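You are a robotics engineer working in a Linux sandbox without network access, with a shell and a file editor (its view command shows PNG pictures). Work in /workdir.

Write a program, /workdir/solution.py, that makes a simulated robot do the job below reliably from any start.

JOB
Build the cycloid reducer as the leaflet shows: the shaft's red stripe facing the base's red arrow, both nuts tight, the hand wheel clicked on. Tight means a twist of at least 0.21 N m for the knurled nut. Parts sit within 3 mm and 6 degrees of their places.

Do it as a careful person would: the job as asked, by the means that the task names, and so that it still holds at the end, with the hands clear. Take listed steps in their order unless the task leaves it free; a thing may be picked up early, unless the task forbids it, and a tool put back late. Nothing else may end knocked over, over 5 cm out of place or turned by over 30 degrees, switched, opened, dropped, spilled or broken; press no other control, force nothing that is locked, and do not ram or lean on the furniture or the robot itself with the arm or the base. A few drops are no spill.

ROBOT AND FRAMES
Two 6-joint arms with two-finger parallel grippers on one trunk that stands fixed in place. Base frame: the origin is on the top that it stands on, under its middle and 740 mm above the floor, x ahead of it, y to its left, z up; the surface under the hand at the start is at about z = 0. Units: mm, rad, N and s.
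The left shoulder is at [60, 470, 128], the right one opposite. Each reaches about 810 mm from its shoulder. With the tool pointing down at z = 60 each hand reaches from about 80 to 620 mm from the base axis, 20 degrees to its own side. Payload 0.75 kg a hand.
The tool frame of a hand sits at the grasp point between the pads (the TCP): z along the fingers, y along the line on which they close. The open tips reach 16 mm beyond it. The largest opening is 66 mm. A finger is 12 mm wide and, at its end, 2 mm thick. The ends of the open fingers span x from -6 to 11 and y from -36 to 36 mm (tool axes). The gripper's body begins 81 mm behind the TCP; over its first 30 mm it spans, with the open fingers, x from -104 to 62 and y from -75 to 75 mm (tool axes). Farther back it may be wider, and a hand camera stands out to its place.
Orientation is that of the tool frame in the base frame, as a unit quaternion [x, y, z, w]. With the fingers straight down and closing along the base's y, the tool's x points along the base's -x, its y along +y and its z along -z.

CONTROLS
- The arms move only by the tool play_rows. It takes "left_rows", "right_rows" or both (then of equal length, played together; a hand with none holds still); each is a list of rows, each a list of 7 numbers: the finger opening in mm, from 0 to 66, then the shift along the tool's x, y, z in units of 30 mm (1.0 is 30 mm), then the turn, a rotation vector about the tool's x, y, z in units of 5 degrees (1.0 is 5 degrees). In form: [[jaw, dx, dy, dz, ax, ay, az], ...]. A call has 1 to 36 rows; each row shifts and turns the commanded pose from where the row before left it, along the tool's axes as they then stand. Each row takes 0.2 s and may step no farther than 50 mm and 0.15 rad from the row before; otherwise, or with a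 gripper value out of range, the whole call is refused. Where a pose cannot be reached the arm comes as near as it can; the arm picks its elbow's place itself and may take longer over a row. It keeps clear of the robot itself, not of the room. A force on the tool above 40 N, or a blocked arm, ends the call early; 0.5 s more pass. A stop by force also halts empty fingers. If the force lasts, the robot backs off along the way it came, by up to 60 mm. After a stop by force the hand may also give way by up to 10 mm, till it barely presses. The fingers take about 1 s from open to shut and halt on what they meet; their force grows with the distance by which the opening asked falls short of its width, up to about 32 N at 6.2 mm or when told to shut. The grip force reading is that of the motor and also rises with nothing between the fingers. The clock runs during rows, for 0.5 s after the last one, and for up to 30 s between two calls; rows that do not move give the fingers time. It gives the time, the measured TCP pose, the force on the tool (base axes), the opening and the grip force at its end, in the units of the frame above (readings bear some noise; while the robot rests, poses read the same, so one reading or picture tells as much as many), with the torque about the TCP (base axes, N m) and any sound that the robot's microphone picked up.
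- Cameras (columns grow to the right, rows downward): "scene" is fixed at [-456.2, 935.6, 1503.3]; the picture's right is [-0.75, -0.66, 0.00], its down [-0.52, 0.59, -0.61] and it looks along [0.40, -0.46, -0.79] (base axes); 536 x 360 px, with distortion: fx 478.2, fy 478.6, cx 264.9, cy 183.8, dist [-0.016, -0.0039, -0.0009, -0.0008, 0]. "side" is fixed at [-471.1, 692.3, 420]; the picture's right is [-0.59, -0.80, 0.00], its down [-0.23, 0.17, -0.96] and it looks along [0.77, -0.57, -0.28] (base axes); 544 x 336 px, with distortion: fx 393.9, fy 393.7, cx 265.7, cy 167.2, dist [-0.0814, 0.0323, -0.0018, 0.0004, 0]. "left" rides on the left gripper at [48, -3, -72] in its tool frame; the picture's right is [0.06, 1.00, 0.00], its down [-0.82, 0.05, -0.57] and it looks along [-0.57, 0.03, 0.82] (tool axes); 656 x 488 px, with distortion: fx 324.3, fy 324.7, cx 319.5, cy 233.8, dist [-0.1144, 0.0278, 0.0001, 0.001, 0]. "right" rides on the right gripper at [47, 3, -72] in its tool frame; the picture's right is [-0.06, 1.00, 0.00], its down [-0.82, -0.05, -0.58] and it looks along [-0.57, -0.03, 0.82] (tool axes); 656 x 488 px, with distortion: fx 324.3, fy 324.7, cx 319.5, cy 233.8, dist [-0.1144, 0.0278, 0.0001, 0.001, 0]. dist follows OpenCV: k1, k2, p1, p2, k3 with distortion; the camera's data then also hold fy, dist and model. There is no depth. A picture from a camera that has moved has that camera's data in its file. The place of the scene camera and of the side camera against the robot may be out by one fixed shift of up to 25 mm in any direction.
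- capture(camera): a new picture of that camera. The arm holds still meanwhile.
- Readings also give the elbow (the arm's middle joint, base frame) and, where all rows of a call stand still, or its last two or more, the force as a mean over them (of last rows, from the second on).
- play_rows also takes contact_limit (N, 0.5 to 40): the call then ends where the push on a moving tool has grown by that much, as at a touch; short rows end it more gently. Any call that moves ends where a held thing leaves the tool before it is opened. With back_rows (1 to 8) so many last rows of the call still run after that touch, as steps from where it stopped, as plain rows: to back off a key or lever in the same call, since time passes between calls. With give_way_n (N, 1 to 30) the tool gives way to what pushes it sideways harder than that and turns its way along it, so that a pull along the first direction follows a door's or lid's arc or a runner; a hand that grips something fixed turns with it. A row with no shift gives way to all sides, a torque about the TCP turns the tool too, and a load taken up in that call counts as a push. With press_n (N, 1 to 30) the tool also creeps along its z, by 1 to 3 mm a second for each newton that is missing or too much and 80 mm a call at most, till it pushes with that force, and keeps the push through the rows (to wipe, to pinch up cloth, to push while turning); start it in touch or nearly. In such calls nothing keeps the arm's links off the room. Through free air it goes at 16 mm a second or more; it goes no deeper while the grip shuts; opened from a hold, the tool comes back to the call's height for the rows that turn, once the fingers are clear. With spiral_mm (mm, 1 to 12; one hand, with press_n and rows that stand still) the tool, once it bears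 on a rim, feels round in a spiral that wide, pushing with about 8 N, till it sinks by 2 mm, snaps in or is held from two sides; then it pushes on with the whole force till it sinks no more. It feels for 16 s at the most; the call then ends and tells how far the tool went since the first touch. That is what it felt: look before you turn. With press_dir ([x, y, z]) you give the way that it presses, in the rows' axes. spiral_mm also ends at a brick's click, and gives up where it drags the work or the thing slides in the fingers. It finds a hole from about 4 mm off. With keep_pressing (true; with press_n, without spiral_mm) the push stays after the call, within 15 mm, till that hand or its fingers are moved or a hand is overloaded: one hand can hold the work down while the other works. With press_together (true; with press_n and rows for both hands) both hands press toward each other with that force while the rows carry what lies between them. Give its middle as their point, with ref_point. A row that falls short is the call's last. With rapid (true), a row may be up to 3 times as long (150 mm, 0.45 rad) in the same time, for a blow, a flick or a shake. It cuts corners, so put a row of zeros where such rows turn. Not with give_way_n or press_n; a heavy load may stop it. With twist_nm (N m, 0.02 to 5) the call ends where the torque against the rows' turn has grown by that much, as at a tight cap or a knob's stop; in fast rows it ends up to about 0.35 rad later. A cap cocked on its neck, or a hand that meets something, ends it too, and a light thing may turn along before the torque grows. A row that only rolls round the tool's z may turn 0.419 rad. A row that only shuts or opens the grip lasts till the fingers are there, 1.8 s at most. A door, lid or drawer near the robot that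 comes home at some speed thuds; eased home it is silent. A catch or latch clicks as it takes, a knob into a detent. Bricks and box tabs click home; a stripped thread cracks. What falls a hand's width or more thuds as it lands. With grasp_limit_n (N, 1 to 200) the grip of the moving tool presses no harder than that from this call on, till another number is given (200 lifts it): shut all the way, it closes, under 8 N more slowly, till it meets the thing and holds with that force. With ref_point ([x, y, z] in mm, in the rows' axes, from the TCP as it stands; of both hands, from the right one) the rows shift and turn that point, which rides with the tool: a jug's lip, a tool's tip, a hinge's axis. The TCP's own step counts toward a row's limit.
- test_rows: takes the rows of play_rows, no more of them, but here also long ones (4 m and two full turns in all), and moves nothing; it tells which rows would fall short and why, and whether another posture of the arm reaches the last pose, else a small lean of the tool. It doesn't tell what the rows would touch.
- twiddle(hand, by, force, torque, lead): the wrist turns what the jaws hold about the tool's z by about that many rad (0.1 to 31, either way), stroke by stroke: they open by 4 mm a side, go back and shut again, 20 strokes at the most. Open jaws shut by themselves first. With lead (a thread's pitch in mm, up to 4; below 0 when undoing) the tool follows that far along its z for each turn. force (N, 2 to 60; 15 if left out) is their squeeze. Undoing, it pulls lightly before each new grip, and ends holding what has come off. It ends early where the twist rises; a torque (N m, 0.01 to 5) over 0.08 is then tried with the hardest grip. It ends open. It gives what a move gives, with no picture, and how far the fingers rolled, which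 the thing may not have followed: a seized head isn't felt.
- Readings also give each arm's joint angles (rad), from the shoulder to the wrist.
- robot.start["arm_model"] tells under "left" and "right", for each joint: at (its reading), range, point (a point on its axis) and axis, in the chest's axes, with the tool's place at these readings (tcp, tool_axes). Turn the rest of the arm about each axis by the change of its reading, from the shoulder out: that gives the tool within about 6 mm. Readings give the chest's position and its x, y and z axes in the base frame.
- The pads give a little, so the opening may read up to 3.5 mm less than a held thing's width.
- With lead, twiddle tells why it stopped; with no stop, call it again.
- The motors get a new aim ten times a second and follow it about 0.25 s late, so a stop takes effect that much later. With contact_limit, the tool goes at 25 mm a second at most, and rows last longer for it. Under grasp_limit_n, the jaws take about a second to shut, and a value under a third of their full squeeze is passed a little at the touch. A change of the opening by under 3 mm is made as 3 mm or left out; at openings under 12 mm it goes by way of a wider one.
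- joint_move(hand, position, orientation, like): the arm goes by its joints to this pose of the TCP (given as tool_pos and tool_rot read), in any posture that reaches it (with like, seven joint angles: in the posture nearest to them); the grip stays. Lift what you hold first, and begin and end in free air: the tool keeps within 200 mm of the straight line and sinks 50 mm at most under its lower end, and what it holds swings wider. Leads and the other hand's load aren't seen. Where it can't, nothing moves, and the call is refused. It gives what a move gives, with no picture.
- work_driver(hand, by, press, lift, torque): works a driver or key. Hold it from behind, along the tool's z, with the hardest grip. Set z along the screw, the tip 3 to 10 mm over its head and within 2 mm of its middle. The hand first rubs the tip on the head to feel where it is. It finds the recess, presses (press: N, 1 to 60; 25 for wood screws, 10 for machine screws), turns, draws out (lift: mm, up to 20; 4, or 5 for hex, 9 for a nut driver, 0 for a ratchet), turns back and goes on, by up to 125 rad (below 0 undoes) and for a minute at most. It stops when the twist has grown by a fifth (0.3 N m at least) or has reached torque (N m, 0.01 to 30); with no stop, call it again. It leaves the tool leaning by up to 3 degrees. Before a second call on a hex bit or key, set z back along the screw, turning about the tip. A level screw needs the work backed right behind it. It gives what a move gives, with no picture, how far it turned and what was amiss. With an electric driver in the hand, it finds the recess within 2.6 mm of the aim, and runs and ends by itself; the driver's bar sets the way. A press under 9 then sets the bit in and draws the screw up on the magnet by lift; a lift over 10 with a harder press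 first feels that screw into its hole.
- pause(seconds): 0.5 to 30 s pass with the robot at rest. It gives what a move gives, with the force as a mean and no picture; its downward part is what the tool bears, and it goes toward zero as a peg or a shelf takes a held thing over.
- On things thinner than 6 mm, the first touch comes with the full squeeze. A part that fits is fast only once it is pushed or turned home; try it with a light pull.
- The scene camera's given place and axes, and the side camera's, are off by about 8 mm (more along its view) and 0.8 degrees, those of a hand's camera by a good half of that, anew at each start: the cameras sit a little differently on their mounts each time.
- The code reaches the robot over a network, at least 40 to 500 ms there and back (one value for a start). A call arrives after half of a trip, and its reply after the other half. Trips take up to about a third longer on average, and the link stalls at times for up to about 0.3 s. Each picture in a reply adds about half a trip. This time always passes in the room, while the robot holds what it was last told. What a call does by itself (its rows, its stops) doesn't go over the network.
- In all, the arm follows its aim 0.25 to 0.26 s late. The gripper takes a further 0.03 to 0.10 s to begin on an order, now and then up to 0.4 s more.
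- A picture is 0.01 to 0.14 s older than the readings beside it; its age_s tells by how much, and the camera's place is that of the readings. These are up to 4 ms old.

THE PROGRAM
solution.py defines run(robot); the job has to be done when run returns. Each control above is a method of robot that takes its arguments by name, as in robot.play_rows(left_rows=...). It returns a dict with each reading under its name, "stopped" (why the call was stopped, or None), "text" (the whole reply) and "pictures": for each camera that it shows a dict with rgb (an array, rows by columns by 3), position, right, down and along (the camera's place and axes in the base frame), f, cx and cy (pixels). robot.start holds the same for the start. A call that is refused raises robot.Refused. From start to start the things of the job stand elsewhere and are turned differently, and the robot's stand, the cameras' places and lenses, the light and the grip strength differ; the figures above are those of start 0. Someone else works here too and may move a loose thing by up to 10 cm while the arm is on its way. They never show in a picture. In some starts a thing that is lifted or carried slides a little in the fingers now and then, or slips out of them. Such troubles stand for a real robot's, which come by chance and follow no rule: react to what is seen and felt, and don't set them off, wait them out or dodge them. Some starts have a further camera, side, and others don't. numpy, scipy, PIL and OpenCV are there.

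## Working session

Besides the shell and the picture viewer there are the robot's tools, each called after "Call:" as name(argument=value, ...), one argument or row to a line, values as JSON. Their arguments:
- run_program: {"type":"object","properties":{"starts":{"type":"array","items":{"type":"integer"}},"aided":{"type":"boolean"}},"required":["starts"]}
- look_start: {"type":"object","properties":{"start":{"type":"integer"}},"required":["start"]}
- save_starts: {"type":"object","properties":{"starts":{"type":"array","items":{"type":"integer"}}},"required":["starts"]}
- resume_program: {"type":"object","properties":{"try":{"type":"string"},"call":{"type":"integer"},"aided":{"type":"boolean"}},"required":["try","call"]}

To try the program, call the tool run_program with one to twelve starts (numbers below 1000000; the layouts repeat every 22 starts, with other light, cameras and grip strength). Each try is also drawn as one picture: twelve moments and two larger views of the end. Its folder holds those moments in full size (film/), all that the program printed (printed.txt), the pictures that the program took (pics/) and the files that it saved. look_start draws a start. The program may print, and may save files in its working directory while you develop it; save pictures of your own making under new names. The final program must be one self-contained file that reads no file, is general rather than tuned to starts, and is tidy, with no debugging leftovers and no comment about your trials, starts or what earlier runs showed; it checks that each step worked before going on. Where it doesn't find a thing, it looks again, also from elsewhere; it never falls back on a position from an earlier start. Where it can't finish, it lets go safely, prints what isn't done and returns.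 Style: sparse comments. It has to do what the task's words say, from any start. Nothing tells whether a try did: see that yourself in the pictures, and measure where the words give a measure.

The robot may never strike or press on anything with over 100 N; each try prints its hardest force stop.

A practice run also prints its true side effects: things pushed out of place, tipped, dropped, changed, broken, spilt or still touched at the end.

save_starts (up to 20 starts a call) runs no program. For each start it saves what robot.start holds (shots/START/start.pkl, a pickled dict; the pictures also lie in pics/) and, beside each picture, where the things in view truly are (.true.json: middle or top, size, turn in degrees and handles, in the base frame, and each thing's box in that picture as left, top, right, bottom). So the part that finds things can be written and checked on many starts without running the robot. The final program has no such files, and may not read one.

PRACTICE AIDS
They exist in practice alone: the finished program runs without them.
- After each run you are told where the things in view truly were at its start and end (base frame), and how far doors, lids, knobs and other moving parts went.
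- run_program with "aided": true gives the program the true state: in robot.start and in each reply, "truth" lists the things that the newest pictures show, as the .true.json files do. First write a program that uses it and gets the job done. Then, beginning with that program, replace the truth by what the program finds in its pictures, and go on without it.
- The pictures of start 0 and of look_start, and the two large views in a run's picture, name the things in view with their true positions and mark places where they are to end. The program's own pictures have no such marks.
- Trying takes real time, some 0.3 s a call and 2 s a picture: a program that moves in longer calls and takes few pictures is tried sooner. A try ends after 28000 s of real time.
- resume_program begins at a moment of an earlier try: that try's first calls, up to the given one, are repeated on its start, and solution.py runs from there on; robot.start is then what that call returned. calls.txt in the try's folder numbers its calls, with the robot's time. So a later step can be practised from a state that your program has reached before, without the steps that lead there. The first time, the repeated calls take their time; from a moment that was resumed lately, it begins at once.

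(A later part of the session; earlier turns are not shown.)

```bash
cd /workdir; cat src/00_geom.py src/10_vision.py src/20_parts.py
```

```text
"""Builds the cycloid reducer with two arms, guided by the hand cameras. Units: mm, N; angles as named."""
import itertools
import math

import cv2
import numpy as np
from scipy import ndimage
from scipy.optimize import least_squares, linear_sum_assignment
from scipy.spatial.transform import Rotation

norm = np.linalg.norm


class Trouble(Exception):
    """A step did not work."""


# ---------------------------------------------------------------- geometry

def ry(a):
    c, s = math.cos(a), math.sin(a)
    return np.array([[c, 0, s], [0, 1, 0], [-s, 0, c]])


def rz(a):
    c, s = math.cos(a), math.sin(a)
    return np.array([[c, -s, 0], [s, c, 0], [0, 0, 1]])


def rotation(vector):
    return cv2.Rodrigues(np.asarray(vector, float))[0]


def rotvec(R):
    return Rotation.from_matrix(R).as_rotvec()


def frame(p=(0, 0, 0), R=np.eye(3)):
    T = np.eye(4)
    T[:3, :3], T[:3, 3] = R, p
    return T


def inv(T):
    return frame(-T[:3, :3].T @ T[:3, 3], T[:3, :3].T)


def apply(T, X):
    return np.asarray(X, float) @ T[:3, :3].T + T[:3, 3]


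def twist(x):
    """The pose for a shift in mm and a rotation vector in degrees."""
    return frame(x[:3], rotation(np.radians(x[3:6])))


def untwist(T):
    return np.r_[T[:3, 3], np.degrees(rotvec(T[:3, :3]))]


def shifted(T, x=0.0, y=0.0, z=0.0):
    return frame((x, y, z)) @ T


def heading(T):
    return math.atan2(T[1, 0], T[0, 0])


def levelled(T, z=0.0):
    return frame((T[0, 3], T[1, 3], z), rz(heading(T)))


def azimuth(v):
    return math.atan2(v[1], v[0])


def tipped(v, angle):
    """The rotation that swings a downward axis toward the level direction v."""
    return rotation(np.array([v[1], -v[0], 0]) * angle / max(math.hypot(v[0], v[1]), 1e-9))


def wrap(a, period=2 * math.pi):
    return (a + period / 2) % period - period / 2


def polar(r, a):
    return np.array([r * math.cos(a), r * math.sin(a)])


def downward(yaw, tilt=0.0):
    """Tool axes with the fingers down, tipped by `tilt` toward `yaw`; the camera is on the far side from `yaw`."""
    return rz(yaw) @ ry(math.pi - tilt)


def between(A, B, step=30.0, turn=0.11):
    """Poses along the straight way from A (left out) to B."""
    spin = rotvec(A[:3, :3].T @ B[:3, :3])
    way = B[:3, 3] - A[:3, 3]
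    n = int(max(norm(way) / step, norm(spin) / turn)) + 1
    return [frame(A[:3, 3] + way * i / n, A[:3, :3] @ rotation(spin * i / n)) for i in range(1, n + 1)]


# ---------------------------------------------------------------- edge models
# An edge row holds a point, its tangent, a point on the inner side, and +1/-1 if that side is the brighter/darker one.
# A solid row is an upright cylinder: x, y, radius, bottom, top.

NO_EDGES = np.zeros((0, 10))


def ring(r, z, at=(0, 0), n=24, bright=0):
    a = (np.arange(n) + 0.5) * 2 * np.pi / n
    fixed = np.tile([at[0], at[1], z, bright], (n, 1))
    return np.c_[at[0] + r * np.cos(a), at[1] + r * np.sin(a), np.full(n, z), -np.sin(a), np.cos(a), 0 * a, fixed]


def line(a, b, inside, n=10, bright=0):
    a, b = np.array(a, float), np.array(b, float)
    t = (np.arange(n) + 0.5) / n
    return np.c_[a + t[:, None] * (b - a), np.tile(np.r_[(b - a) / norm(b - a), inside, bright], (n, 1))]


def outline(corners, z, n):
    P = np.c_[corners, np.full(len(corners), z)]
    return np.vstack([line(a, b, P.mean(0), n) for a, b in zip(P, np.roll(P, -1, axis=0))])


def flanks(solid, eye):
    x, y, r, z0, z1 = solid
    far = math.hypot(eye[0] - x, eye[1] - y)
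    if far < 1.5 * r:
        return NO_EDGES
    toward, half = math.atan2(eye[1] - y, eye[0] - x), math.acos(r / far)
    sides = [polar(r, toward + s * half) + (x, y) for s in (-1, 1)]
    n = int(np.clip((z1 - z0) / 3, 1, 10))
    return np.vstack([line((*p, z0), (*p, z1), (x, y, (z0 + z1) / 2), n) for p in sides])


def unhidden(X, eye, solids):
    """Which points have a free line of sight to the eye."""
    D = eye - X
    rise = np.where(abs(D[:, 2:]) < 1e-6, 1e-6, D[:, 2:])
    ta, tb = (solids[:, 3] + 0.05 - X[:, 2:]) / rise, (solids[:, 4] - 0.05 - X[:, 2:]) / rise
    t0, t1 = np.clip(np.minimum(ta, tb), 0, 1), np.clip(np.maximum(ta, tb), 0, 1)
    rel = solids[None, :, :2] - X[:, None, :2]
    t = np.clip((rel * D[:, None, :2]).sum(2) / np.maximum((D[:, :2] ** 2).sum(1), 1e-9)[:, None], t0, t1)
    miss = norm(rel - t[:, :, None] * D[:, None, :2], axis=2)
    return ~((t1 > t0) & (miss < solids[:, 2] - 0.3)).any(1)


def carried(E, T):
    return np.c_[apply(T, E[:, :3]), E[:, 3:6] @ T[:3, :3].T, apply(T, E[:, 6:9]), E[:, 9]]


class Shape:
    """A body of upright cylinders. `turned` ones show rims and flanks, `plain` ones only hide what is behind."""

    def __init__(self, turned=(), marks=(), plain=()):
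        self.turned = np.array(turned, float).reshape(-1, 5)
        self.plain = np.array(plain, float).reshape(-1, 5)
        self.solids = np.vstack([self.turned, self.plain])
        self.marks = np.vstack([NO_EDGES, *marks])
        rims = [ring(r, z, (x, y), int(16 + 1.2 * r)) for x, y, r, z0, z1 in self.turned for z in (z0, z1)]
        self.fixed = np.vstack([self.marks, *rims])

    def edges(self, eye):
        E = np.vstack([self.fixed, *(flanks(solid, eye) for solid in self.turned)])
        return E[unhidden(E[:, :3], eye, self.solids)]

    def plus(self, other, T):
        """This shape with another one standing upright at T."""
        def moved(solids):
            foot = apply(T, solids[:, [0, 1, 3]])
            return np.c_[foot[:, :2], solids[:, 2], foot[:, 2], solids[:, 4] + T[2, 3]]
        return type(self)(np.vstack([self.turned, moved(other.turned)]), [self.marks, carried(other.marks, T)],
                          np.vstack([self.plain, moved(other.plain)]))


class Posed:
    """A shape at the pose T in another frame."""

    def __init__(self, shape, T):
        self.shape, self.T = shape, T

    def edges(self, eye):
        return carried(self.shape.edges(apply(inv(self.T), eye)), self.T)


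class Fingers:
    """The outline of both fingers in the tool frame."""
    CORNERS = np.array([(12.81, 10.97, -5), (7.77, 0.19, 19.92), (8.33, -0.06, 15.96), (-1.2, -0.1, 15.99),
                        (-19.02, 4.87, -32.97)])

    def __init__(self, gap):
        self.sides = [(self.CORNERS + (0, gap / 2, 0)) * (1, s, 1) for s in (-1, 1)]

    def edges(self, eye):
        lines = []
        for back, front, a, b, inner in self.sides:
            inside = (a + back + inner) / 3
            lines += [line(0.95 * front + 0.05 * back, back, inside, 30, -1),
                      line(0.85 * a + 0.15 * b, 0.9 * b + 0.1 * a, inside, 10, -1),
                      line(0.97 * b + 0.03 * inner, inner, inside, 30, -1)]
        return np.vstack(lines)


# ---------------------------------------------------------------- pictures

class Lens:
    def __init__(self, picture):
        self.f = np.array([picture["f"], picture.get("fy", picture["f"])])
        self.c = np.array([picture["cx"], picture["cy"]])
        self.dist = np.array(picture.get("dist", np.zeros(5)), float)
        h, w = picture["rgb"].shape[:2]
        K = np.array([[self.f[0], 0, self.c[0]], [0, self.f[1], self.c[1]], [0, 0, 1]])
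        pixels = np.dstack(np.meshgrid(np.arange(w), np.arange(h))).reshape(-1, 1, 2).astype(np.float32)
        flat = cv2.undistortPointsIter(pixels, K, self.dist, None, None, (cv2.TERM_CRITERIA_COUNT, 12, 0))
        self.rays = np.dstack([flat.reshape(h, w, 2), np.ones((h, w), np.float32)])

    def project(self, X):
        z = np.maximum(X[:, 2], 1)
        x, y = X[:, 0] / z, X[:, 1] / z
        k1, k2, p1, p2, k3 = self.dist
        r2 = np.minimum(x * x + y * y, 2.5)
        g = 1 + r2 * (k1 + r2 * (k2 + r2 * k3))
        return np.c_[x * g + 2 * p1 * x * y + p2 * (r2 + 2 * x * x),
                     y * g + p1 * (r2 + 2 * y * y) + 2 * p2 * x * y] * self.f + self.c


def camera_pose(picture):
    u, _, v = np.linalg.svd(np.array([picture["right"], picture["down"], picture["along"]]).T)
    return frame(picture["position"], u @ v)


class Fit:
    """A shape's pose as found in a picture; `score` is the share of its edges that are there."""

    def __init__(self, pose, x, score=0.0, count=0, information=None):
        self.pose, self.x, self.score, self.count, self.information = pose, x, score, count, information


class View:
    """A hand camera's picture. `tool` and `camera` are the best guesses of where they truly were."""

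    def __init__(self, arm, picture):
        self.arm, self.lens, self.rgb, self.gap, self.q = arm, arm.lens, picture["rgb"], arm.gap, arm.q
        self.soft = cv2.GaussianBlur(np.sqrt(self.rgb.astype(np.float32) + 4), (0, 0), 0.7)
        self.hidden = np.zeros(self.rgb.shape[:2], np.uint8)
        self.tints, self.plate = None, np.zeros(self.hidden.shape, bool)

    @property
    def tool(self):
        return self.arm.true_pose(self.q)

    @property
    def camera(self):
        return self.tool @ self.arm.mount

    def pixels(self, X):
        return self.lens.project(apply(inv(self.camera), X))

    def hide_fingers(self):
        for corners in Fingers(self.gap).sides:
            back, front, a, b, inner = apply(inv(self.arm.mount), corners)
            covered = True
            for p, q in ((back, front), (a, b), (b, inner)):
                normal = np.cross(p, q)
                normal *= np.sign(normal @ (back + a + inner)) / norm(normal)
                covered = covered & (self.lens.rays @ normal.astype(np.float32) > -0.011)
            self.hidden[covered] = 1
        return self

    def silhouette(self, solids, T):
        mask = np.zeros_like(self.hidden)
        for x, y, r, z0, z1 in solids:
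            X = apply(inv(self.camera) @ T, np.vstack([ring(r, z, (x, y))[:, :3] for z in (z0, z1)]))
            if X[:, 2].min() > 5:
                hull = cv2.convexHull(np.round(np.clip(self.lens.project(X), -2000, 2000) * 8).astype(np.int32))
                cv2.fillConvexPoly(mask, hull, 1, shift=3)
        return mask

    def hide(self, solids, T):
        self.hidden |= cv2.dilate(self.silhouette(solids, T), np.ones((7, 7), np.uint8))

    def shows(self, uv, margin=3):
        h, w = self.hidden.shape
        i = np.clip(np.round(uv), 0, (w - 1, h - 1)).astype(int)
        inside = (uv > margin).all(1) & (uv < (w - 1 - margin, h - 1 - margin)).all(1)
        return inside & (self.hidden[i[:, 1], i[:, 0]] == 0)

    def match(self, E, T, reach):
        """For each model edge in sight: the picture's edge near it, the normal and a weight."""
        X = apply(T, E[:, :3])
        uv = self.lens.project(X)
        ok = self.shows(uv) & (X[:, 2] > 20)
        E, uv = E[ok], uv[ok]
        if len(E) < 8:
            return None
        along = self.lens.project(apply(T, E[:, :3] + 0.2 * E[:, 3:6])) - uv
        along /= np.maximum(norm(along, axis=1), 1e-9)[:, None]
        out = np.c_[along[:, 1], -along[:, 0]]
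        out *= np.where(((uv - self.lens.project(apply(T, E[:, 6:9]))) * out).sum(1) < 0, -1, 1)[:, None]
        steps = np.arange(-reach - 1.5, reach + 1.51, 0.5)
        profile = 0
        for k in (-1, 0, 1):
            P = (uv[:, None] + steps[None, :, None] * out[:, None] + k * along[:, None]).astype(np.float32)
            profile = profile + cv2.remap(self.soft, P, None, cv2.INTER_LINEAR, borderMode=cv2.BORDER_REPLICATE) / 3
        slope, steps = profile[:, 2:] - profile[:, :-2], steps[1:-1]
        light = slope.mean(2)
        colour = norm(slope - light[..., None], axis=2)
        m = np.where(E[:, 9:] == 0, np.sqrt(light ** 2 + 2 * colour ** 2), np.maximum(-light * E[:, 9:], 0))
        peak = (m[:, 1:-1] >= m[:, :-2]) & (m[:, 1:-1] > m[:, 2:])
        merit = np.where(peak, m[:, 1:-1], 0) * np.exp(-0.5 * (steps[1:-1] / (0.7 * reach)) ** 2)
        i, j = np.arange(len(E)), merit.argmax(1) + 1
        a, b, c = m[i, j - 1], m[i, j], m[i, j + 1]
        weight = np.where(merit.max(1) > 0, np.clip((b - 0.08) / 0.3, 0, 1), 0)
        offset = np.where(weight > 0, steps[j] + 0.25 * (a - c) / np.minimum(a - 2 * b + c, -1e-6), 0)
        return E[:, :3], uv + offset[:, None] * out, out, weight

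    def fit(self, shape, guess, spread, reaches=(6, 4, 3, 2, 2), start=None):
        """Lays a shape's edges on the picture's. `spread` is how far the guess may be off along and about its axes."""
        spread = np.array(spread, float)
        free = np.flatnonzero(spread)
        prior = 1 / spread[free] ** 2
        x = np.zeros(6) if start is None else np.array(start, float)
        seen_from = inv(self.camera) @ guess
        for reach in reaches:
            T = seen_from @ twist(x)
            found = self.match(shape.edges(inv(T)[:3, 3]), T, reach)
            if found is None:
                return Fit(guess, x)
            X, uv, out, weight = found
            tries = [x, *(x + 0.01 * np.eye(6)[free])]
            r, *others = [((self.lens.project(apply(seen_from @ twist(y), X)) - uv) * out).sum(1) for y in tries]
            J = (np.array(others) - r).T / 0.01
            step = np.zeros(len(free))
            for i in range(6):
                W = weight / (1 + ((r + J @ step) / max(0.6, 0.5 * reach * 0.8 ** i)) ** 2) ** 2
                step = -np.linalg.solve((J.T * W) @ J + np.diag(prior), (J.T * W) @ r + prior * x[free])
            x[free] += step
        good = (weight > 0.3) & (abs(r + J @ step) < 0.8)
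        return Fit(guess @ twist(x), x, good.mean(), len(good), (J.T * W) @ J)

    def search(self, shape, guess, spread, starts, enough, reaches=(10, 7, 4, 3, 2, 2)):
        """The best fit from several starting points."""
        best = Fit(guess, np.zeros(6))
        for start in starts:
            fit = self.fit(shape, guess, spread, reaches, start)
            if fit.score * min(1, fit.count / 40) > best.score * min(1, best.count / 40):
                best = fit
            if best.score > enough:
                break
        return best


# ---------------------------------------------------------------- the kit
# The base's frame: the origin lies on the table under the bearing seat, x runs along the studs, the arrow is at -y.

PINS = [polar(50, k * math.pi / 4) for k in range(8)]
STUDS = [np.array([-80.0, 0]), np.array([80.0, 0])]
PLATE = [(99.7, 66), (-99.7, 66), (-99.7, -77.8), (99.7, -77.8)]
THROW = 3.0
CAM = (0, -THROW)


class BaseShape(Shape):
    def edges(self, eye):
        sides = []
        for a, b in zip(PLATE, PLATE[1:] + PLATE[:1]):
            faces_eye = (b[0] - a[0]) * (eye[1] - a[1]) < (b[1] - a[1]) * (eye[0] - a[0])
            z = 5.3 if faces_eye else 13.6
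            sides.append(line((*a, z), (*b, z), (0, 0, z), 30))
        E = np.vstack(sides)
        return np.vstack([super().edges(eye), E[unhidden(E[:, :3], eye, self.solids)]])


def bare_base():
    marks = [ring(21, 18.8, n=48, bright=1), ring(15.25, 18.8, n=40, bright=-1)]
    marks += [line((0, -57, 13.6), (x, -70, 13.6), (0, -66, 13.6), 8) for x in (-7.1, 7.1)]
    marks += [ring(3.35, 88, at, 14) for at in STUDS]
    plain = [(*at, 4, 13.6, 88) for at in STUDS]
    for at in PINS:
        marks += [ring(4, 48.2, at, 14, 1), ring(6.15, 32, at, 16, 1)]
        plain += [(*at, 4, 32, 48.2), (*at, 6.15, 13.6, 32)]
    return BaseShape(marks=marks, plain=plain)


def lobes(z, n=112):
    """The disc's cycloid outline, with a valley toward +x."""
    t = (np.arange(n) + 0.5) * 2 * np.pi / n
    path = 50 * np.exp(1j * t) - THROW * np.exp(8j * t)
    along = 50j * np.exp(1j * t) - 8j * THROW * np.exp(8j * t)
    along /= abs(along)
    path += 7.6j * along
    return np.c_[path.real, path.imag, np.full(n, z), along.real, along.imag, 0 * t, np.tile((0, 0, z, 0), (n, 1))]


class Kind:
    """A sort of part, upright with its foot at z = 0.

    `share` of its picture has its colour, around the height `middle`; it waits at the height `level`. The fingers
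    close on `width` with their tips at the height `grip`. `symmetry` counts its equal turns, 0 for a round one.
    After a fall it is looked for with its axis leaning by `leans` (degrees), each a quarter roll on from the last.
    """

    def __init__(self, name, shape, colour, share, middle, height, radius, width=0, grip=0, count=1, symmetry=0, level=0,
                 leans=()):
        self.name, self.shape, self.colour, self.share, self.middle = name, shape, colour, share, middle
        self.height, self.radius, self.width, self.grip = height, radius, width, grip
        self.count, self.symmetry, self.level, self.leans = count, symmetry, level, leans
        self.whole = shape if name == "bar" else Shape(shape.solids, [shape.marks])
        self.hull = np.vstack([ring(r, z, (x, y), 12)[:, :3] for x, y, r, *ends in shape.solids for z in ends])

    def laid(self, R):
        """The pose on the table with these axes and the middle over the origin."""
        T = frame(R=R) @ frame((0, 0, -self.middle))
        return shifted(T, z=-apply(T, self.hull)[:, 2].min())


EITHER_END, ANY_WAY = (30, 60, 90), (30, 60, 90, 120, 150, 179)
BEARING = Kind("bearing", Shape([(0, 0, 15, 1, 17)], [ring(6.15, 17), ring(8.8, 18), ring(12.6, 18, n=32)]),
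               "blue", 0.15, middle=18, height=18, radius=15, width=30, grip=9, leans=EITHER_END)
POINTER = outline([(0, -4.55), (2.95, 3.1), (-2.95, 3.1)], 88, 10)
SHAFT_END = Shape(marks=[POINTER, ring(6, 86.8, n=20)], plain=[(0, 0, 6, 70, 86.8)])
SHAFT_CAM = Shape(marks=[ring(19, 19, n=48), ring(10, 42.4, n=28, bright=1)], plain=[(0, 0, 10, 19, 42.4), (0, 0, 6, 43, 88)])
SHAFT_MARKS = np.array([(0, -18, 19.1), (1.5, -15.5, 19.1), (-1.5, -15.5, 19.1), (0, -16.5, 19.1), (0, 1, 88), (0, -1.5, 88),
                        (0, -6.1, 55), (0, -6.1, 65), (0, -6.1, 75)])
SHAFT = Kind("shaft", Shape([(0, 0, 6, 43.4, 86.8)],
                            [ring(19, 19, CAM, 48), ring(10, 42.4, CAM, 28, 1),
                             outline([(0, -21.2), (4.6, -13.9), (-4.6, -13.9)], 19, 6), POINTER],
                            [(0, 0, 6, 0, 17), (*CAM, 19, 17, 19), (*CAM, 10, 19, 42.4)]),
             "steel", 0.4, middle=21, height=88, radius=19, width=12, grip=62, symmetry=1, leans=(100.6, 103.2, 100.6, 98.2))
ROLLER = Kind("roller", Shape([(0, 0, 7, 1, 17)], [ring(4.25, 17, n=16)]),
              "yellow", 0.5, middle=11, height=18, radius=7, width=14, grip=5, count=8, leans=EITHER_END)
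BUSH = Kind("bush", Shape([(0, 0, 14, 0.5, 23.5)], [ring(10.4, 22.7, n=28)]),
            "white", 0.2, middle=23, height=24, radius=14, width=28, grip=11, leans=EITHER_END)
DISC = Kind("disc", Shape([(0, 0, 19.6, 9.6, 23)], [lobes(9.5), ring(13.6, 24, n=32)], [(0, 0, 40.5, 0.5, 9.5)]),
            "red", 0.7, middle=7, height=24, radius=46, width=39, grip=13, symmetry=7)
TUBE = Kind("tube", Shape([(0, 0, 9, 0.7, 47.3)], [ring(4.35, 47.3, n=16)]),
            "blue", 0.7, middle=27, height=48, radius=9, width=18, grip=33, count=2, leans=EITHER_END)
BAR = Kind("bar", Shape(marks=[outline([(94, 18), (-94, 18), (-94, -18), (94, -18)], 10, 24), ring(9.5, 10, n=32),
                               *(ring(4.5, 10, at, 20) for at in STUDS)],
                        plain=[(x, 0, 18, 0, 10) for x in range(-76, 77, 19)]),
           "grey", 0.7, middle=5, height=10, radius=96, width=36, grip=2.5, symmetry=2, level=12)
GUIDE = Kind("guide", Shape([(0, 0, 9.1, 0.7, 10), (0, 0, 14, 10.3, 21.3)], [ring(6.3, 21.3, n=20)]),
             "yellow", 0.6, middle=16, height=22, radius=14, width=28, grip=13.5, leans=ANY_WAY)
NUT = Kind("nut", Shape([(0, 0, 13.8, 5, 15.7)], [ring(3.95, 16.2, n=16)], [(0, 0, 7.5, 0, 5)]),
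           "dark", 0.5, middle=12, height=17, radius=14, width=28, grip=6, count=2, leans=ANY_WAY)
WHEEL = Kind("wheel", Shape([(0, 0, 10.8, 0.5, 16.5), (0, 0, 19.05, 16.5, 25.1)], [ring(16.1, 28.3, n=36)]),
             "green", 0.6, middle=22, height=29, radius=19, width=38, grip=15, leans=ANY_WAY)
STAND = Kind("stand", Shape(marks=[outline([(30.2, 18.3), (-30.2, 18.3), (-30.2, -18.3), (30.2, -18.3)], 21, 14), ring(6, 21)],
                            plain=[(x, y, 11, 0, 21) for x in (-20, 0, 20) for y in (-8, 8)]),
             "white", 0.6, middle=19, height=22, radius=36, symmetry=2)
REST = Kind("bar's rest", Shape(plain=[(x, 0, 25, 0, 20 if abs(x) == 48 else 12) for x in range(-48, 49, 16)]),
            "white", 0, middle=12, height=20, radius=75, count=0)
KINDS = (BEARING, SHAFT, ROLLER, BUSH, DISC, TUBE, BAR, GUIDE, NUT, WHEEL, STAND)


def columns(solids, T):
    """Posed solids as obstacles: columns on the table with x, y, radius and top."""
    foot, head, slant = apply(T, solids[:, [0, 1, 3]]), apply(T, solids[:, [0, 1, 4]]), norm(T[:2, 2])
    top = np.maximum(foot, head)[:, 2] + slant * solids[:, 2] + 1
    return np.vstack([np.c_[(head + t * (foot - head))[:, :2], solids[:, 2], top] for t in np.linspace(0, 1, 1 + int(4 * slant))])


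class Part:
    """A loose thing on the table."""

    def __init__(self, kind, pose, merit=1.0):
        self.kind, self.pose, self.merit = kind, pose, merit
        self.checked, self.tried = False, []

    @property
    def at(self):
        return apply(self.pose, (0, 0, self.kind.middle))[:2]

    @property
    def lean(self):
        return math.degrees(math.acos(np.clip(self.pose[2, 2], -1, 1)))

    @property
    def astray(self):
        return self.lean > 6 or self.pose[2, 3] > self.kind.level + 5

    def failures(self, arm, axes):
        """The cost of the grasps much like this one that have failed."""
        return sum(30 for other, R in self.tried if other is arm and norm(R - axes) < 0.42)

    def columns(self):
        return columns(self.kind.shape.solids, self.pose)
```

```bash
cd /workdir; cat src/30_arm.py src/40_find.py
```

```text
# ---------------------------------------------------------------- arms

OPEN = 66.0
STICKY = np.array([0, 0, 0.007, 0.004, 0, 0.003])
JOINT_RANGE = np.array([(-2.9, 2.9), (-1.5, 1.38), (0.45, 2.84), (-2.9, 2.9), (0.3, 2.14), (-2.98, 2.98)])


class Arm:
    """One arm. Poses given to it are true ones: it allows for its reading errors and for the joints' friction."""

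    def __init__(self, robot, name):
        self.robot, self.name, self.side = robot, name, 1 if name == "left" else -1
        model = robot.start["arm_model"][name]
        points = np.array(model["point"])
        self.shoulder = points[1] + robot.start["chest position"]
        self.links = norm(np.diff([points[1], points[3], points[5], model["tcp"]], axis=0), axis=1)
        self.errors = np.zeros(10)
        self.drag = np.zeros((2, 6))
        self.snaps = 0
        self.read(robot.start)
        self.aim, self.lost, self.jaw = self.q.copy(), True, min(OPEN, self.gap)
        picture = robot.start["pictures"][name]
        self.lens = Lens(picture)
        self.listed_mount = self.mount = inv(self.fk(self.q)) @ camera_pose(picture)
        self.mount_fits = []
        self.check_mount(View(self, picture))

    def fk(self, q):
        upper = rz(q[0]) @ ry(q[1])
        fore = upper @ ry(q[2])
        hand = fore @ rz(q[3]) @ ry(q[4]) @ rz(q[5])
        return frame(self.shoulder + self.links @ [upper[:, 2], fore[:, 2], hand[:, 2]], hand)

    def ik(self, T):
        upper, fore, hand = self.links
        w = T[:3, 3] - hand * T[:3, 2] - self.shoulder
        elbow = math.acos(np.clip((w @ w - upper ** 2 - fore ** 2) / (2 * upper * fore), -1, 1))
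        waist = math.atan2(w[1], w[0])
        shoulder = (math.atan2(math.hypot(w[0], w[1]), w[2])
                    - math.atan2(fore * math.sin(elbow), upper + fore * math.cos(elbow)))
        R = (rz(waist) @ ry(shoulder + elbow)).T @ T[:3, :3]
        return np.array([waist, shoulder, elbow, math.atan2(R[1, 2], R[0, 2]), math.acos(np.clip(R[2, 2], -1, 1)),
                         math.atan2(R[2, 1], -R[2, 0])])

    @staticmethod
    def load(q):
        """Roughly the weight that bears on each joint."""
        pitch = q[1] + q[2]
        hand = ry(pitch) @ rz(q[3]) @ ry(q[4])
        elbow = math.sin(pitch) + 0.25 * hand[0, 2]
        return np.array([0, elbow + 1.4 * math.sin(q[1]), elbow, -math.sin(pitch) * hand[1, 2], -hand[2, 0], 0])

    def bend(self, q, errors=None):
        errors = self.errors if errors is None else errors
        return errors[:6] + np.r_[0, errors[6:], 0] * self.load(q)

    def true_pose(self, q, errors=None):
        return self.fk(q + self.bend(q, errors))

    def joints(self, T):
        q = self.ik(T)
        return q - self.bend(q - self.bend(q))

    def slack(self, T):
        """Radians by which the joints keep inside their ranges at this pose."""
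        q = self.joints(T)
        return min((q - JOINT_RANGE[:, 0]).min(), (JOINT_RANGE[:, 1] - q).min())

    def read(self, reply):
        self.reply = reply
        self.snaps += any(sound in str(reply.get("heard")) for sound in ("snap", "click"))
        turn = Rotation.from_quat(reply[self.name + "_tool_rot"]).as_matrix()
        self.q = self.ik(frame(reply[self.name + "_tool_pos"], turn))
        self.gap = reply[self.name + "_finger_gap"]
        return reply

    @property
    def pose(self):
        return self.true_pose(self.q)

    @property
    def torque(self):
        """N m against a clockwise turn, seen from above."""
        return self.reply[self.name + "_wrist_torque"][2]

    def look(self):
        return View(self, self.robot.capture(camera=self.name)["pictures"][self.name])

    def eased(self, T):
        """The pose, tipped outward about the TCP as far as the arm needs to reach it."""
        tip = tipped(T[:3, 3] - self.shoulder, 0.02)
        for _ in range(45):
            q = self.joints(T)
            if q[2] > JOINT_RANGE[2, 0] and q[4] < JOINT_RANGE[4, 1]:
                break
            T = frame(T[:3, 3], tip @ T[:3, :3])
        return T

    def arc(self, A, B):
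        """Poses from A to B on a swing about the waist, the wrist rolling the way that its range allows."""
        def spun(T, waist, roll):
            return frame(self.shoulder, rz(waist)) @ frame(-self.shoulder) @ T @ frame(R=rz(roll))
        a, b = self.ik(A)[[0, 5]], self.ik(B)[[0, 5]]
        A0, B0 = spun(A, *-a), spun(B, *-b)
        spin = rotvec(A0[:3, :3].T @ B0[:3, :3])
        radius = max(norm(T[:2, 3] - self.shoulder[:2]) for T in (A, B))
        length = math.hypot(norm(B0[:3, 3] - A0[:3, 3]), radius * (b[0] - a[0]))
        n = int(max(length / 38, (norm(spin) + abs(b[0] - a[0] - b[1] + a[1])) / 0.125, abs(b[1] - a[1]) / 0.2)) + 1
        poses = []
        for t in np.r_[(np.arange(n) + 0.4) / n, 1 - 0.15 / n, 1]:
            T = frame(A0[:3, 3] + t * (B0[:3, 3] - A0[:3, 3]), A0[:3, :3] @ rotation(t * spin))
            poses.append(self.eased(spun(T, *(a + t * (b - a)))))
        return poses

    def lag(self, q):
        """How far each joint trails its aim when it rises (first row) and when it falls."""
        weight = self.load(q)[1]
        middle = np.array([0, 13.4 * weight, 5.5, 0, 0, 0])
        half = np.array([3, 7 + 7 * abs(weight), 8, 2.5, 4, 3])
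        return np.array([middle - half, middle + half]) / 1000 + self.drag

    def send(self, rows, **options):
        """Plays rows; False if they were cut short, which leaves the commanded pose unknown."""
        for i in range(0, len(rows), 36):
            part = [[float(v) for v in row] for row in rows[i:i + 36]]
            reply = self.read(self.robot.play_rows(**{self.name + "_rows": part}, **options))
            if reply["stopped"] or "out of reach" in reply["text"] or "press_n" in options:
                self.aim, self.lost = self.q - self.lag(self.q).mean(0), True
                return False
        return True

    def allowed(self, aim):
        """The aim, moved out of the space that the robot guards round this arm's foot."""
        T = self.fk(aim)
        out = (T[:3, 3] - self.shoulder)[:2]
        short = np.interp(T[2, 3], (15, 40), (116, 132)) / norm(out) - 1
        return aim if short <= 0 else self.ik(shifted(T, *(short * out)))

    def play(self, aims, jaws=None, **options):
        rows, T = [], self.fk(self.aim)
        for aim, jaw in zip(map(self.allowed, aims), jaws or [self.jaw] * len(aims)):
            for step in between(T, self.fk(aim), 49, 0.145):
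                d = untwist(inv(T) @ step)
                rows.append([jaw, *d[:3] / 30, *d[3:] / 5])
                T = step
            self.aim, self.jaw = aim, jaw
        return self.send(rows, **options)

    def roll(self, to, step, jaw, **options):
        """Sets the fingers, then turns the last joint alone."""
        if self.lost:
            self.resync()
        way = to - self.aim[5]
        n = int(abs(way) / step) + 1
        rows = [[jaw, 0, 0, 0, 0, 0, 0]] * (jaw != self.jaw) + [[jaw, 0, 0, 0, 0, 0, math.degrees(way / n) / 5]] * n
        self.aim, self.jaw = np.r_[self.aim[:5], to], jaw
        return self.send(rows, **options)

    def press(self, force, rows=3, **options):
        """Pushes straight down by feel."""
        self.send([[self.jaw, 0, 0, 0, 0, 0, 0]] * rows, press_n=force, press_dir=(-self.pose[2, :3]).tolist(), **options)

    def shove(self, rows):
        """Drives straight down against what it touches, till the robot's force limit ends the move."""
        self.send([[self.jaw, *(-0.2 * self.pose[2, :3]), 0, 0, 0]] * rows)
        self.lost = True

    def resync(self):
        """Makes the commanded pose known again."""
        self.aim = self.q - self.lag(self.q).mean(0)
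        T = self.fk(self.aim)
        try:
            self.read(self.robot.joint_move(hand=self.name, position=T[:3, 3].tolist(),
                                            orientation=Rotation.from_matrix(T[:3, :3]).as_quat().tolist()))
        except self.robot.Refused:
            self.aim = self.q.copy()
        self.lost = False

    def lead(self, goals):
        """Aims that pull the joints through these angles against their friction."""
        aims, at, trail = [], self.q, self.q - self.aim
        for q in goals:
            lag = self.lag(q)
            trail = np.where(q > at + 0.0008, lag[0], np.where(q < at - 0.0008, lag[1], np.clip(trail, *lag)))
            at = np.where(abs(q - at) > 0.0008, q, at)
            aims.append(at - trail)
        return aims

    def paced(self, goals):
        """More steps where the elbow is nearly straight: its speed there would read as a large force."""
        path = [self.q]
        for q in goals:
            n = int(abs(q[2] - path[-1][2]) / (0.26 * math.sin(max(q[2] + path[-1][2], 0.4) / 4))) + 1
            path += list(np.linspace(path[-1], q, n + 1)[1:])
        return path[1:]

    def track(self, goals, jaw=None, jaw_after=0):
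        """Moves through these joint angles and comes to rest; False if the move was cut short."""
        if self.lost:
            self.resync()
        aims, jaw_after = self.lead(self.paced(goals)), len(self.paced(goals[:jaw_after]))
        aims += [aims[-1], aims[-1], goals[-1] - self.lag(goals[-1]).mean(0)]
        return self.play(aims, [self.jaw if jaw is None or i < jaw_after else jaw for i in range(len(aims))])

    def follow(self, poses, jaw=None, jaw_after=0):
        return self.track([self.joints(T) for T in poses], jaw, jaw_after)

    def swung(self, q, point, z):
        """These joint angles with the shoulder turned so that a point of the tool is at the height z."""
        q = q.copy()
        for _ in range(2):
            at = apply(self.true_pose(q), point)
            q[1] += (at[2] - z) / norm(at[:2] - self.shoulder[:2])
        return q

    def dip(self, point, z):
        """Brings a point of the tool to a height by the shoulder alone; friction keeps the other joints exact."""
        start = apply(self.pose, point)[2]
        return self.track([self.swung(self.q, point, h) for h in np.linspace(start, z, 2 + int(abs(start - z) / 3))[1:]])

    def settle(self, goal, point=(0, 0, 16), within=1.2, above=0.0, height=2.0, yaw=1.0, tries=3):
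        """Corrects by the readings till a dip by `above` would put a point of the tool where `goal` has it."""
        target, wanted, fine = apply(goal, point), self.joints(goal), np.eye(6)[[0, 1, 4]]
        for _ in range(tries):
            landed = self.true_pose(self.swung(self.q, point, target[2]))
            high = apply(self.pose, point)[2] - target[2] - above
            turn = np.degrees(rotvec(landed[:3, :3] @ goal[:3, :3].T))
            note("    settle", apply(landed, point)[:2] - target[:2], high, turn)
            if norm(apply(landed, point) - target) < within and abs(high) < height and norm(turn) < 1 and abs(turn[2]) < yaw:
                break
            q = np.where(abs(wanted - self.q) < STICKY, self.q, wanted)
            at = np.array([apply(self.true_pose(q + d), point) for d in (0, *fine / 1000)])
            q = self.swung(q + np.linalg.solve((at[1:] - at[0]).T, target - at[0]) @ fine / 1000, point, target[2] + above)
            if abs(q[1] - self.q[1]) * norm(target[:2] - self.shoulder[:2]) < height:
                q[1] = self.q[1]
            error = q - self.q
            if not self.track([q]):
                return False
            self.drag[(error < 0).astype(int), np.arange(6)] += (abs(error) > 0.0008) * np.clip(0.5 * (self.q - q), -0.003, 0.003)
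            self.drag = np.clip(self.drag, -0.012, 0.012)
        return True

    def glide(self, goal, step=8.0, jaw=None):
        return self.follow([self.eased(T) for T in between(self.pose, goal, step)], jaw)

    def grip(self, jaw, **options):
        return self.play([self.aim], [jaw], **options)

    def release(self, jaw, rise):
        """Stops pushing, opens and rises."""
        if self.lost:
            self.resync()
        slack = self.q - self.lag(self.q).mean(0)
        self.play([slack] * 3, [self.jaw, self.jaw, jaw])
        return self.glide(shifted(self.pose, z=rise), 10)

    def check_mount(self, view):
        """Refines where the camera sits by the fingers' outline."""
        shifts = sorted(itertools.product((-4, 0, 4), (-4, 0, 4), (-8, 0, 8)), key=norm)
        spread = (5, 3, 5, 0.3, 0.3, 0.3)
        starts = [(*s, 0, 0, 0) for s in (shifts[:1] if self.mount_fits else shifts)]
        fit = view.search(Fingers(view.gap), view.tool, spread, starts, 0.9, (14, 10, 6, 4, 3, 2))
        if fit.score > 0.8:
            self.mount_fits.append(untwist(inv(self.listed_mount) @ inv(fit.pose) @ view.camera))
            self.mount = self.listed_mount @ twist(np.median(self.mount_fits, axis=0))


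# ---------------------------------------------------------------- finding things

ON_TABLE = (6, 6, 0, 0, 0, 0)


def tints(view):
    """Per pixel, against the table's own colour: log green/red, log blue/green and log brightness."""
    if view.tints is None:
        r, g, b = np.moveaxis(2 * np.log(view.soft), 2, 0)
        tint = np.dstack([g - r, b - g, g])
        some = tint[::4, ::4][view.hidden[::4, ::4] == 0]
        teal = some[(some[:, 0] > 0.22) & (abs(some[:, 1]) < 0.3)]
        view.tints = tint - np.median(teal if len(teal) > 200 else some, axis=0)
    return view.tints


def foreign(view):
    """From -1 on the bare table to 1 on anything else."""
    tint = tints(view)
    return np.clip((np.hypot(tint[..., 0], tint[..., 1]) - 0.25) / 0.1, -1, 1).astype(np.float32)


def plan_view(view, values, z, step=4):
    """A picture's values laid out on the level z, 0 where it shows nothing; and the places of the cells."""
    eye = view.camera[:3, 3]
    offsets = np.arange(-500, 501, step)
    grid = np.dstack([*np.meshgrid(eye[0] + offsets, eye[1] + offsets), np.full((len(offsets),) * 2, z)])
    X = apply(inv(view.camera), grid.reshape(-1, 3))
    uv = view.lens.project(X)
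    shown = (view.shows(uv) & (X[:, 2] > 0.5 * norm(X[:, :2], axis=1))).reshape(grid.shape[:2])
    laid = cv2.remap(values, uv.reshape(*shown.shape, 2).astype(np.float32), None, cv2.INTER_LINEAR)
    return laid * shown, grid


def find_rectangle(view, values, length, width, z):
    """Where something of this size stands out best from the table around it: pose and merit up to 2."""
    laid, grid = plan_view(view, values, z)
    x, y = np.meshgrid(*[np.arange(-160, 161, 4)] * 2)
    best = (0, None)
    for yaw in np.radians(np.arange(0, 180, 5)):
        out = np.maximum(abs(x * math.cos(yaw) + y * math.sin(yaw)) - length / 2,
                         abs(y * math.cos(yaw) - x * math.sin(yaw)) - width / 2)
        inside, band = out < -2, (out > 6) & (out < 26)
        kernel = (inside / inside.sum() - band / band.sum()).astype(np.float32)
        merit = cv2.filter2D(laid, -1, kernel, borderType=cv2.BORDER_CONSTANT)
        i = np.unravel_index(merit.argmax(), merit.shape)
        if merit[i] > best[0]:
            best = (merit[i], frame((*grid[i][:2], 0), rz(yaw)))
    return best[1], best[0]


def nearby(step):
    return [(x * step, y * step, 0, 0, 0, 0) for x, y in sorted(itertools.product((0, -1, 1), repeat=2), key=norm)]


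def find_base(view, shape):
    """The base's fit in a picture, from no knowledge of its place; None if it isn't there."""
    middle, merit = find_rectangle(view, foreign(view), 200, 144, 10)
    if merit < 0.9:
        return None
    fits = []
    for turn in (0, math.pi):
        guess = middle @ frame(R=rz(turn)) @ frame((0, 6, 0))
        rough = view.search(shape, guess, (10, 10, 10, 2, 2, 4), nearby(6), 0.75)
        fits.append(view.fit(shape, rough.pose, (10, 10, 20, 5, 5, 4), (4, 3, 2, 2)))
    fit = max(fits, key=lambda f: f.score)
    return fit if fit.score > 0.6 and fit.count > 200 else None


class Sighting:
    """The base as one picture shows it, in the camera's frame."""

    def __init__(self, view, fit):
        self.arm, self.q, self.seen = view.arm, view.q, inv(view.camera) @ fit.pose
        doubt = np.linalg.inv(fit.information + 1e-4 * np.eye(6)) + np.diag([0.3, 0.3, 0.3, 0.1, 0.1, 0.1]) ** 2
        self.weight = np.linalg.cholesky(np.linalg.inv(doubt)).T

    def base(self, errors=None):
        return self.arm.true_pose(self.q, errors) @ self.arm.mount @ self.seen


def calibrate(arms, sightings):
    """Fits the arms' reading errors so that all sightings agree on one level base; returns its pose."""
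    spread = np.radians([0.5, 0.6, 0.6, 2, 2.5, 2.5, 0.2, 0.2, 0.6, 0.6])
    first = sightings[0].base()

    def unpack(x):
        return ({arm: x[3 + 10 * i:13 + 10 * i] * spread for i, arm in enumerate(arms)},
                frame((first[0, 3] + x[0], first[1, 3] + x[1], 0), rz(heading(first) + x[2] / 50)))

    def misses(x):
        errors, base = unpack(x)
        return np.concatenate([x[3:], *(s.weight @ untwist(inv(base) @ s.base(errors[s.arm])) for s in sightings)])

    errors, base = unpack(least_squares(misses, np.zeros(3 + 10 * len(arms)), loss="soft_l1", f_scale=2).x)
    for arm in arms:
        arm.errors = errors[arm]
    return base
```

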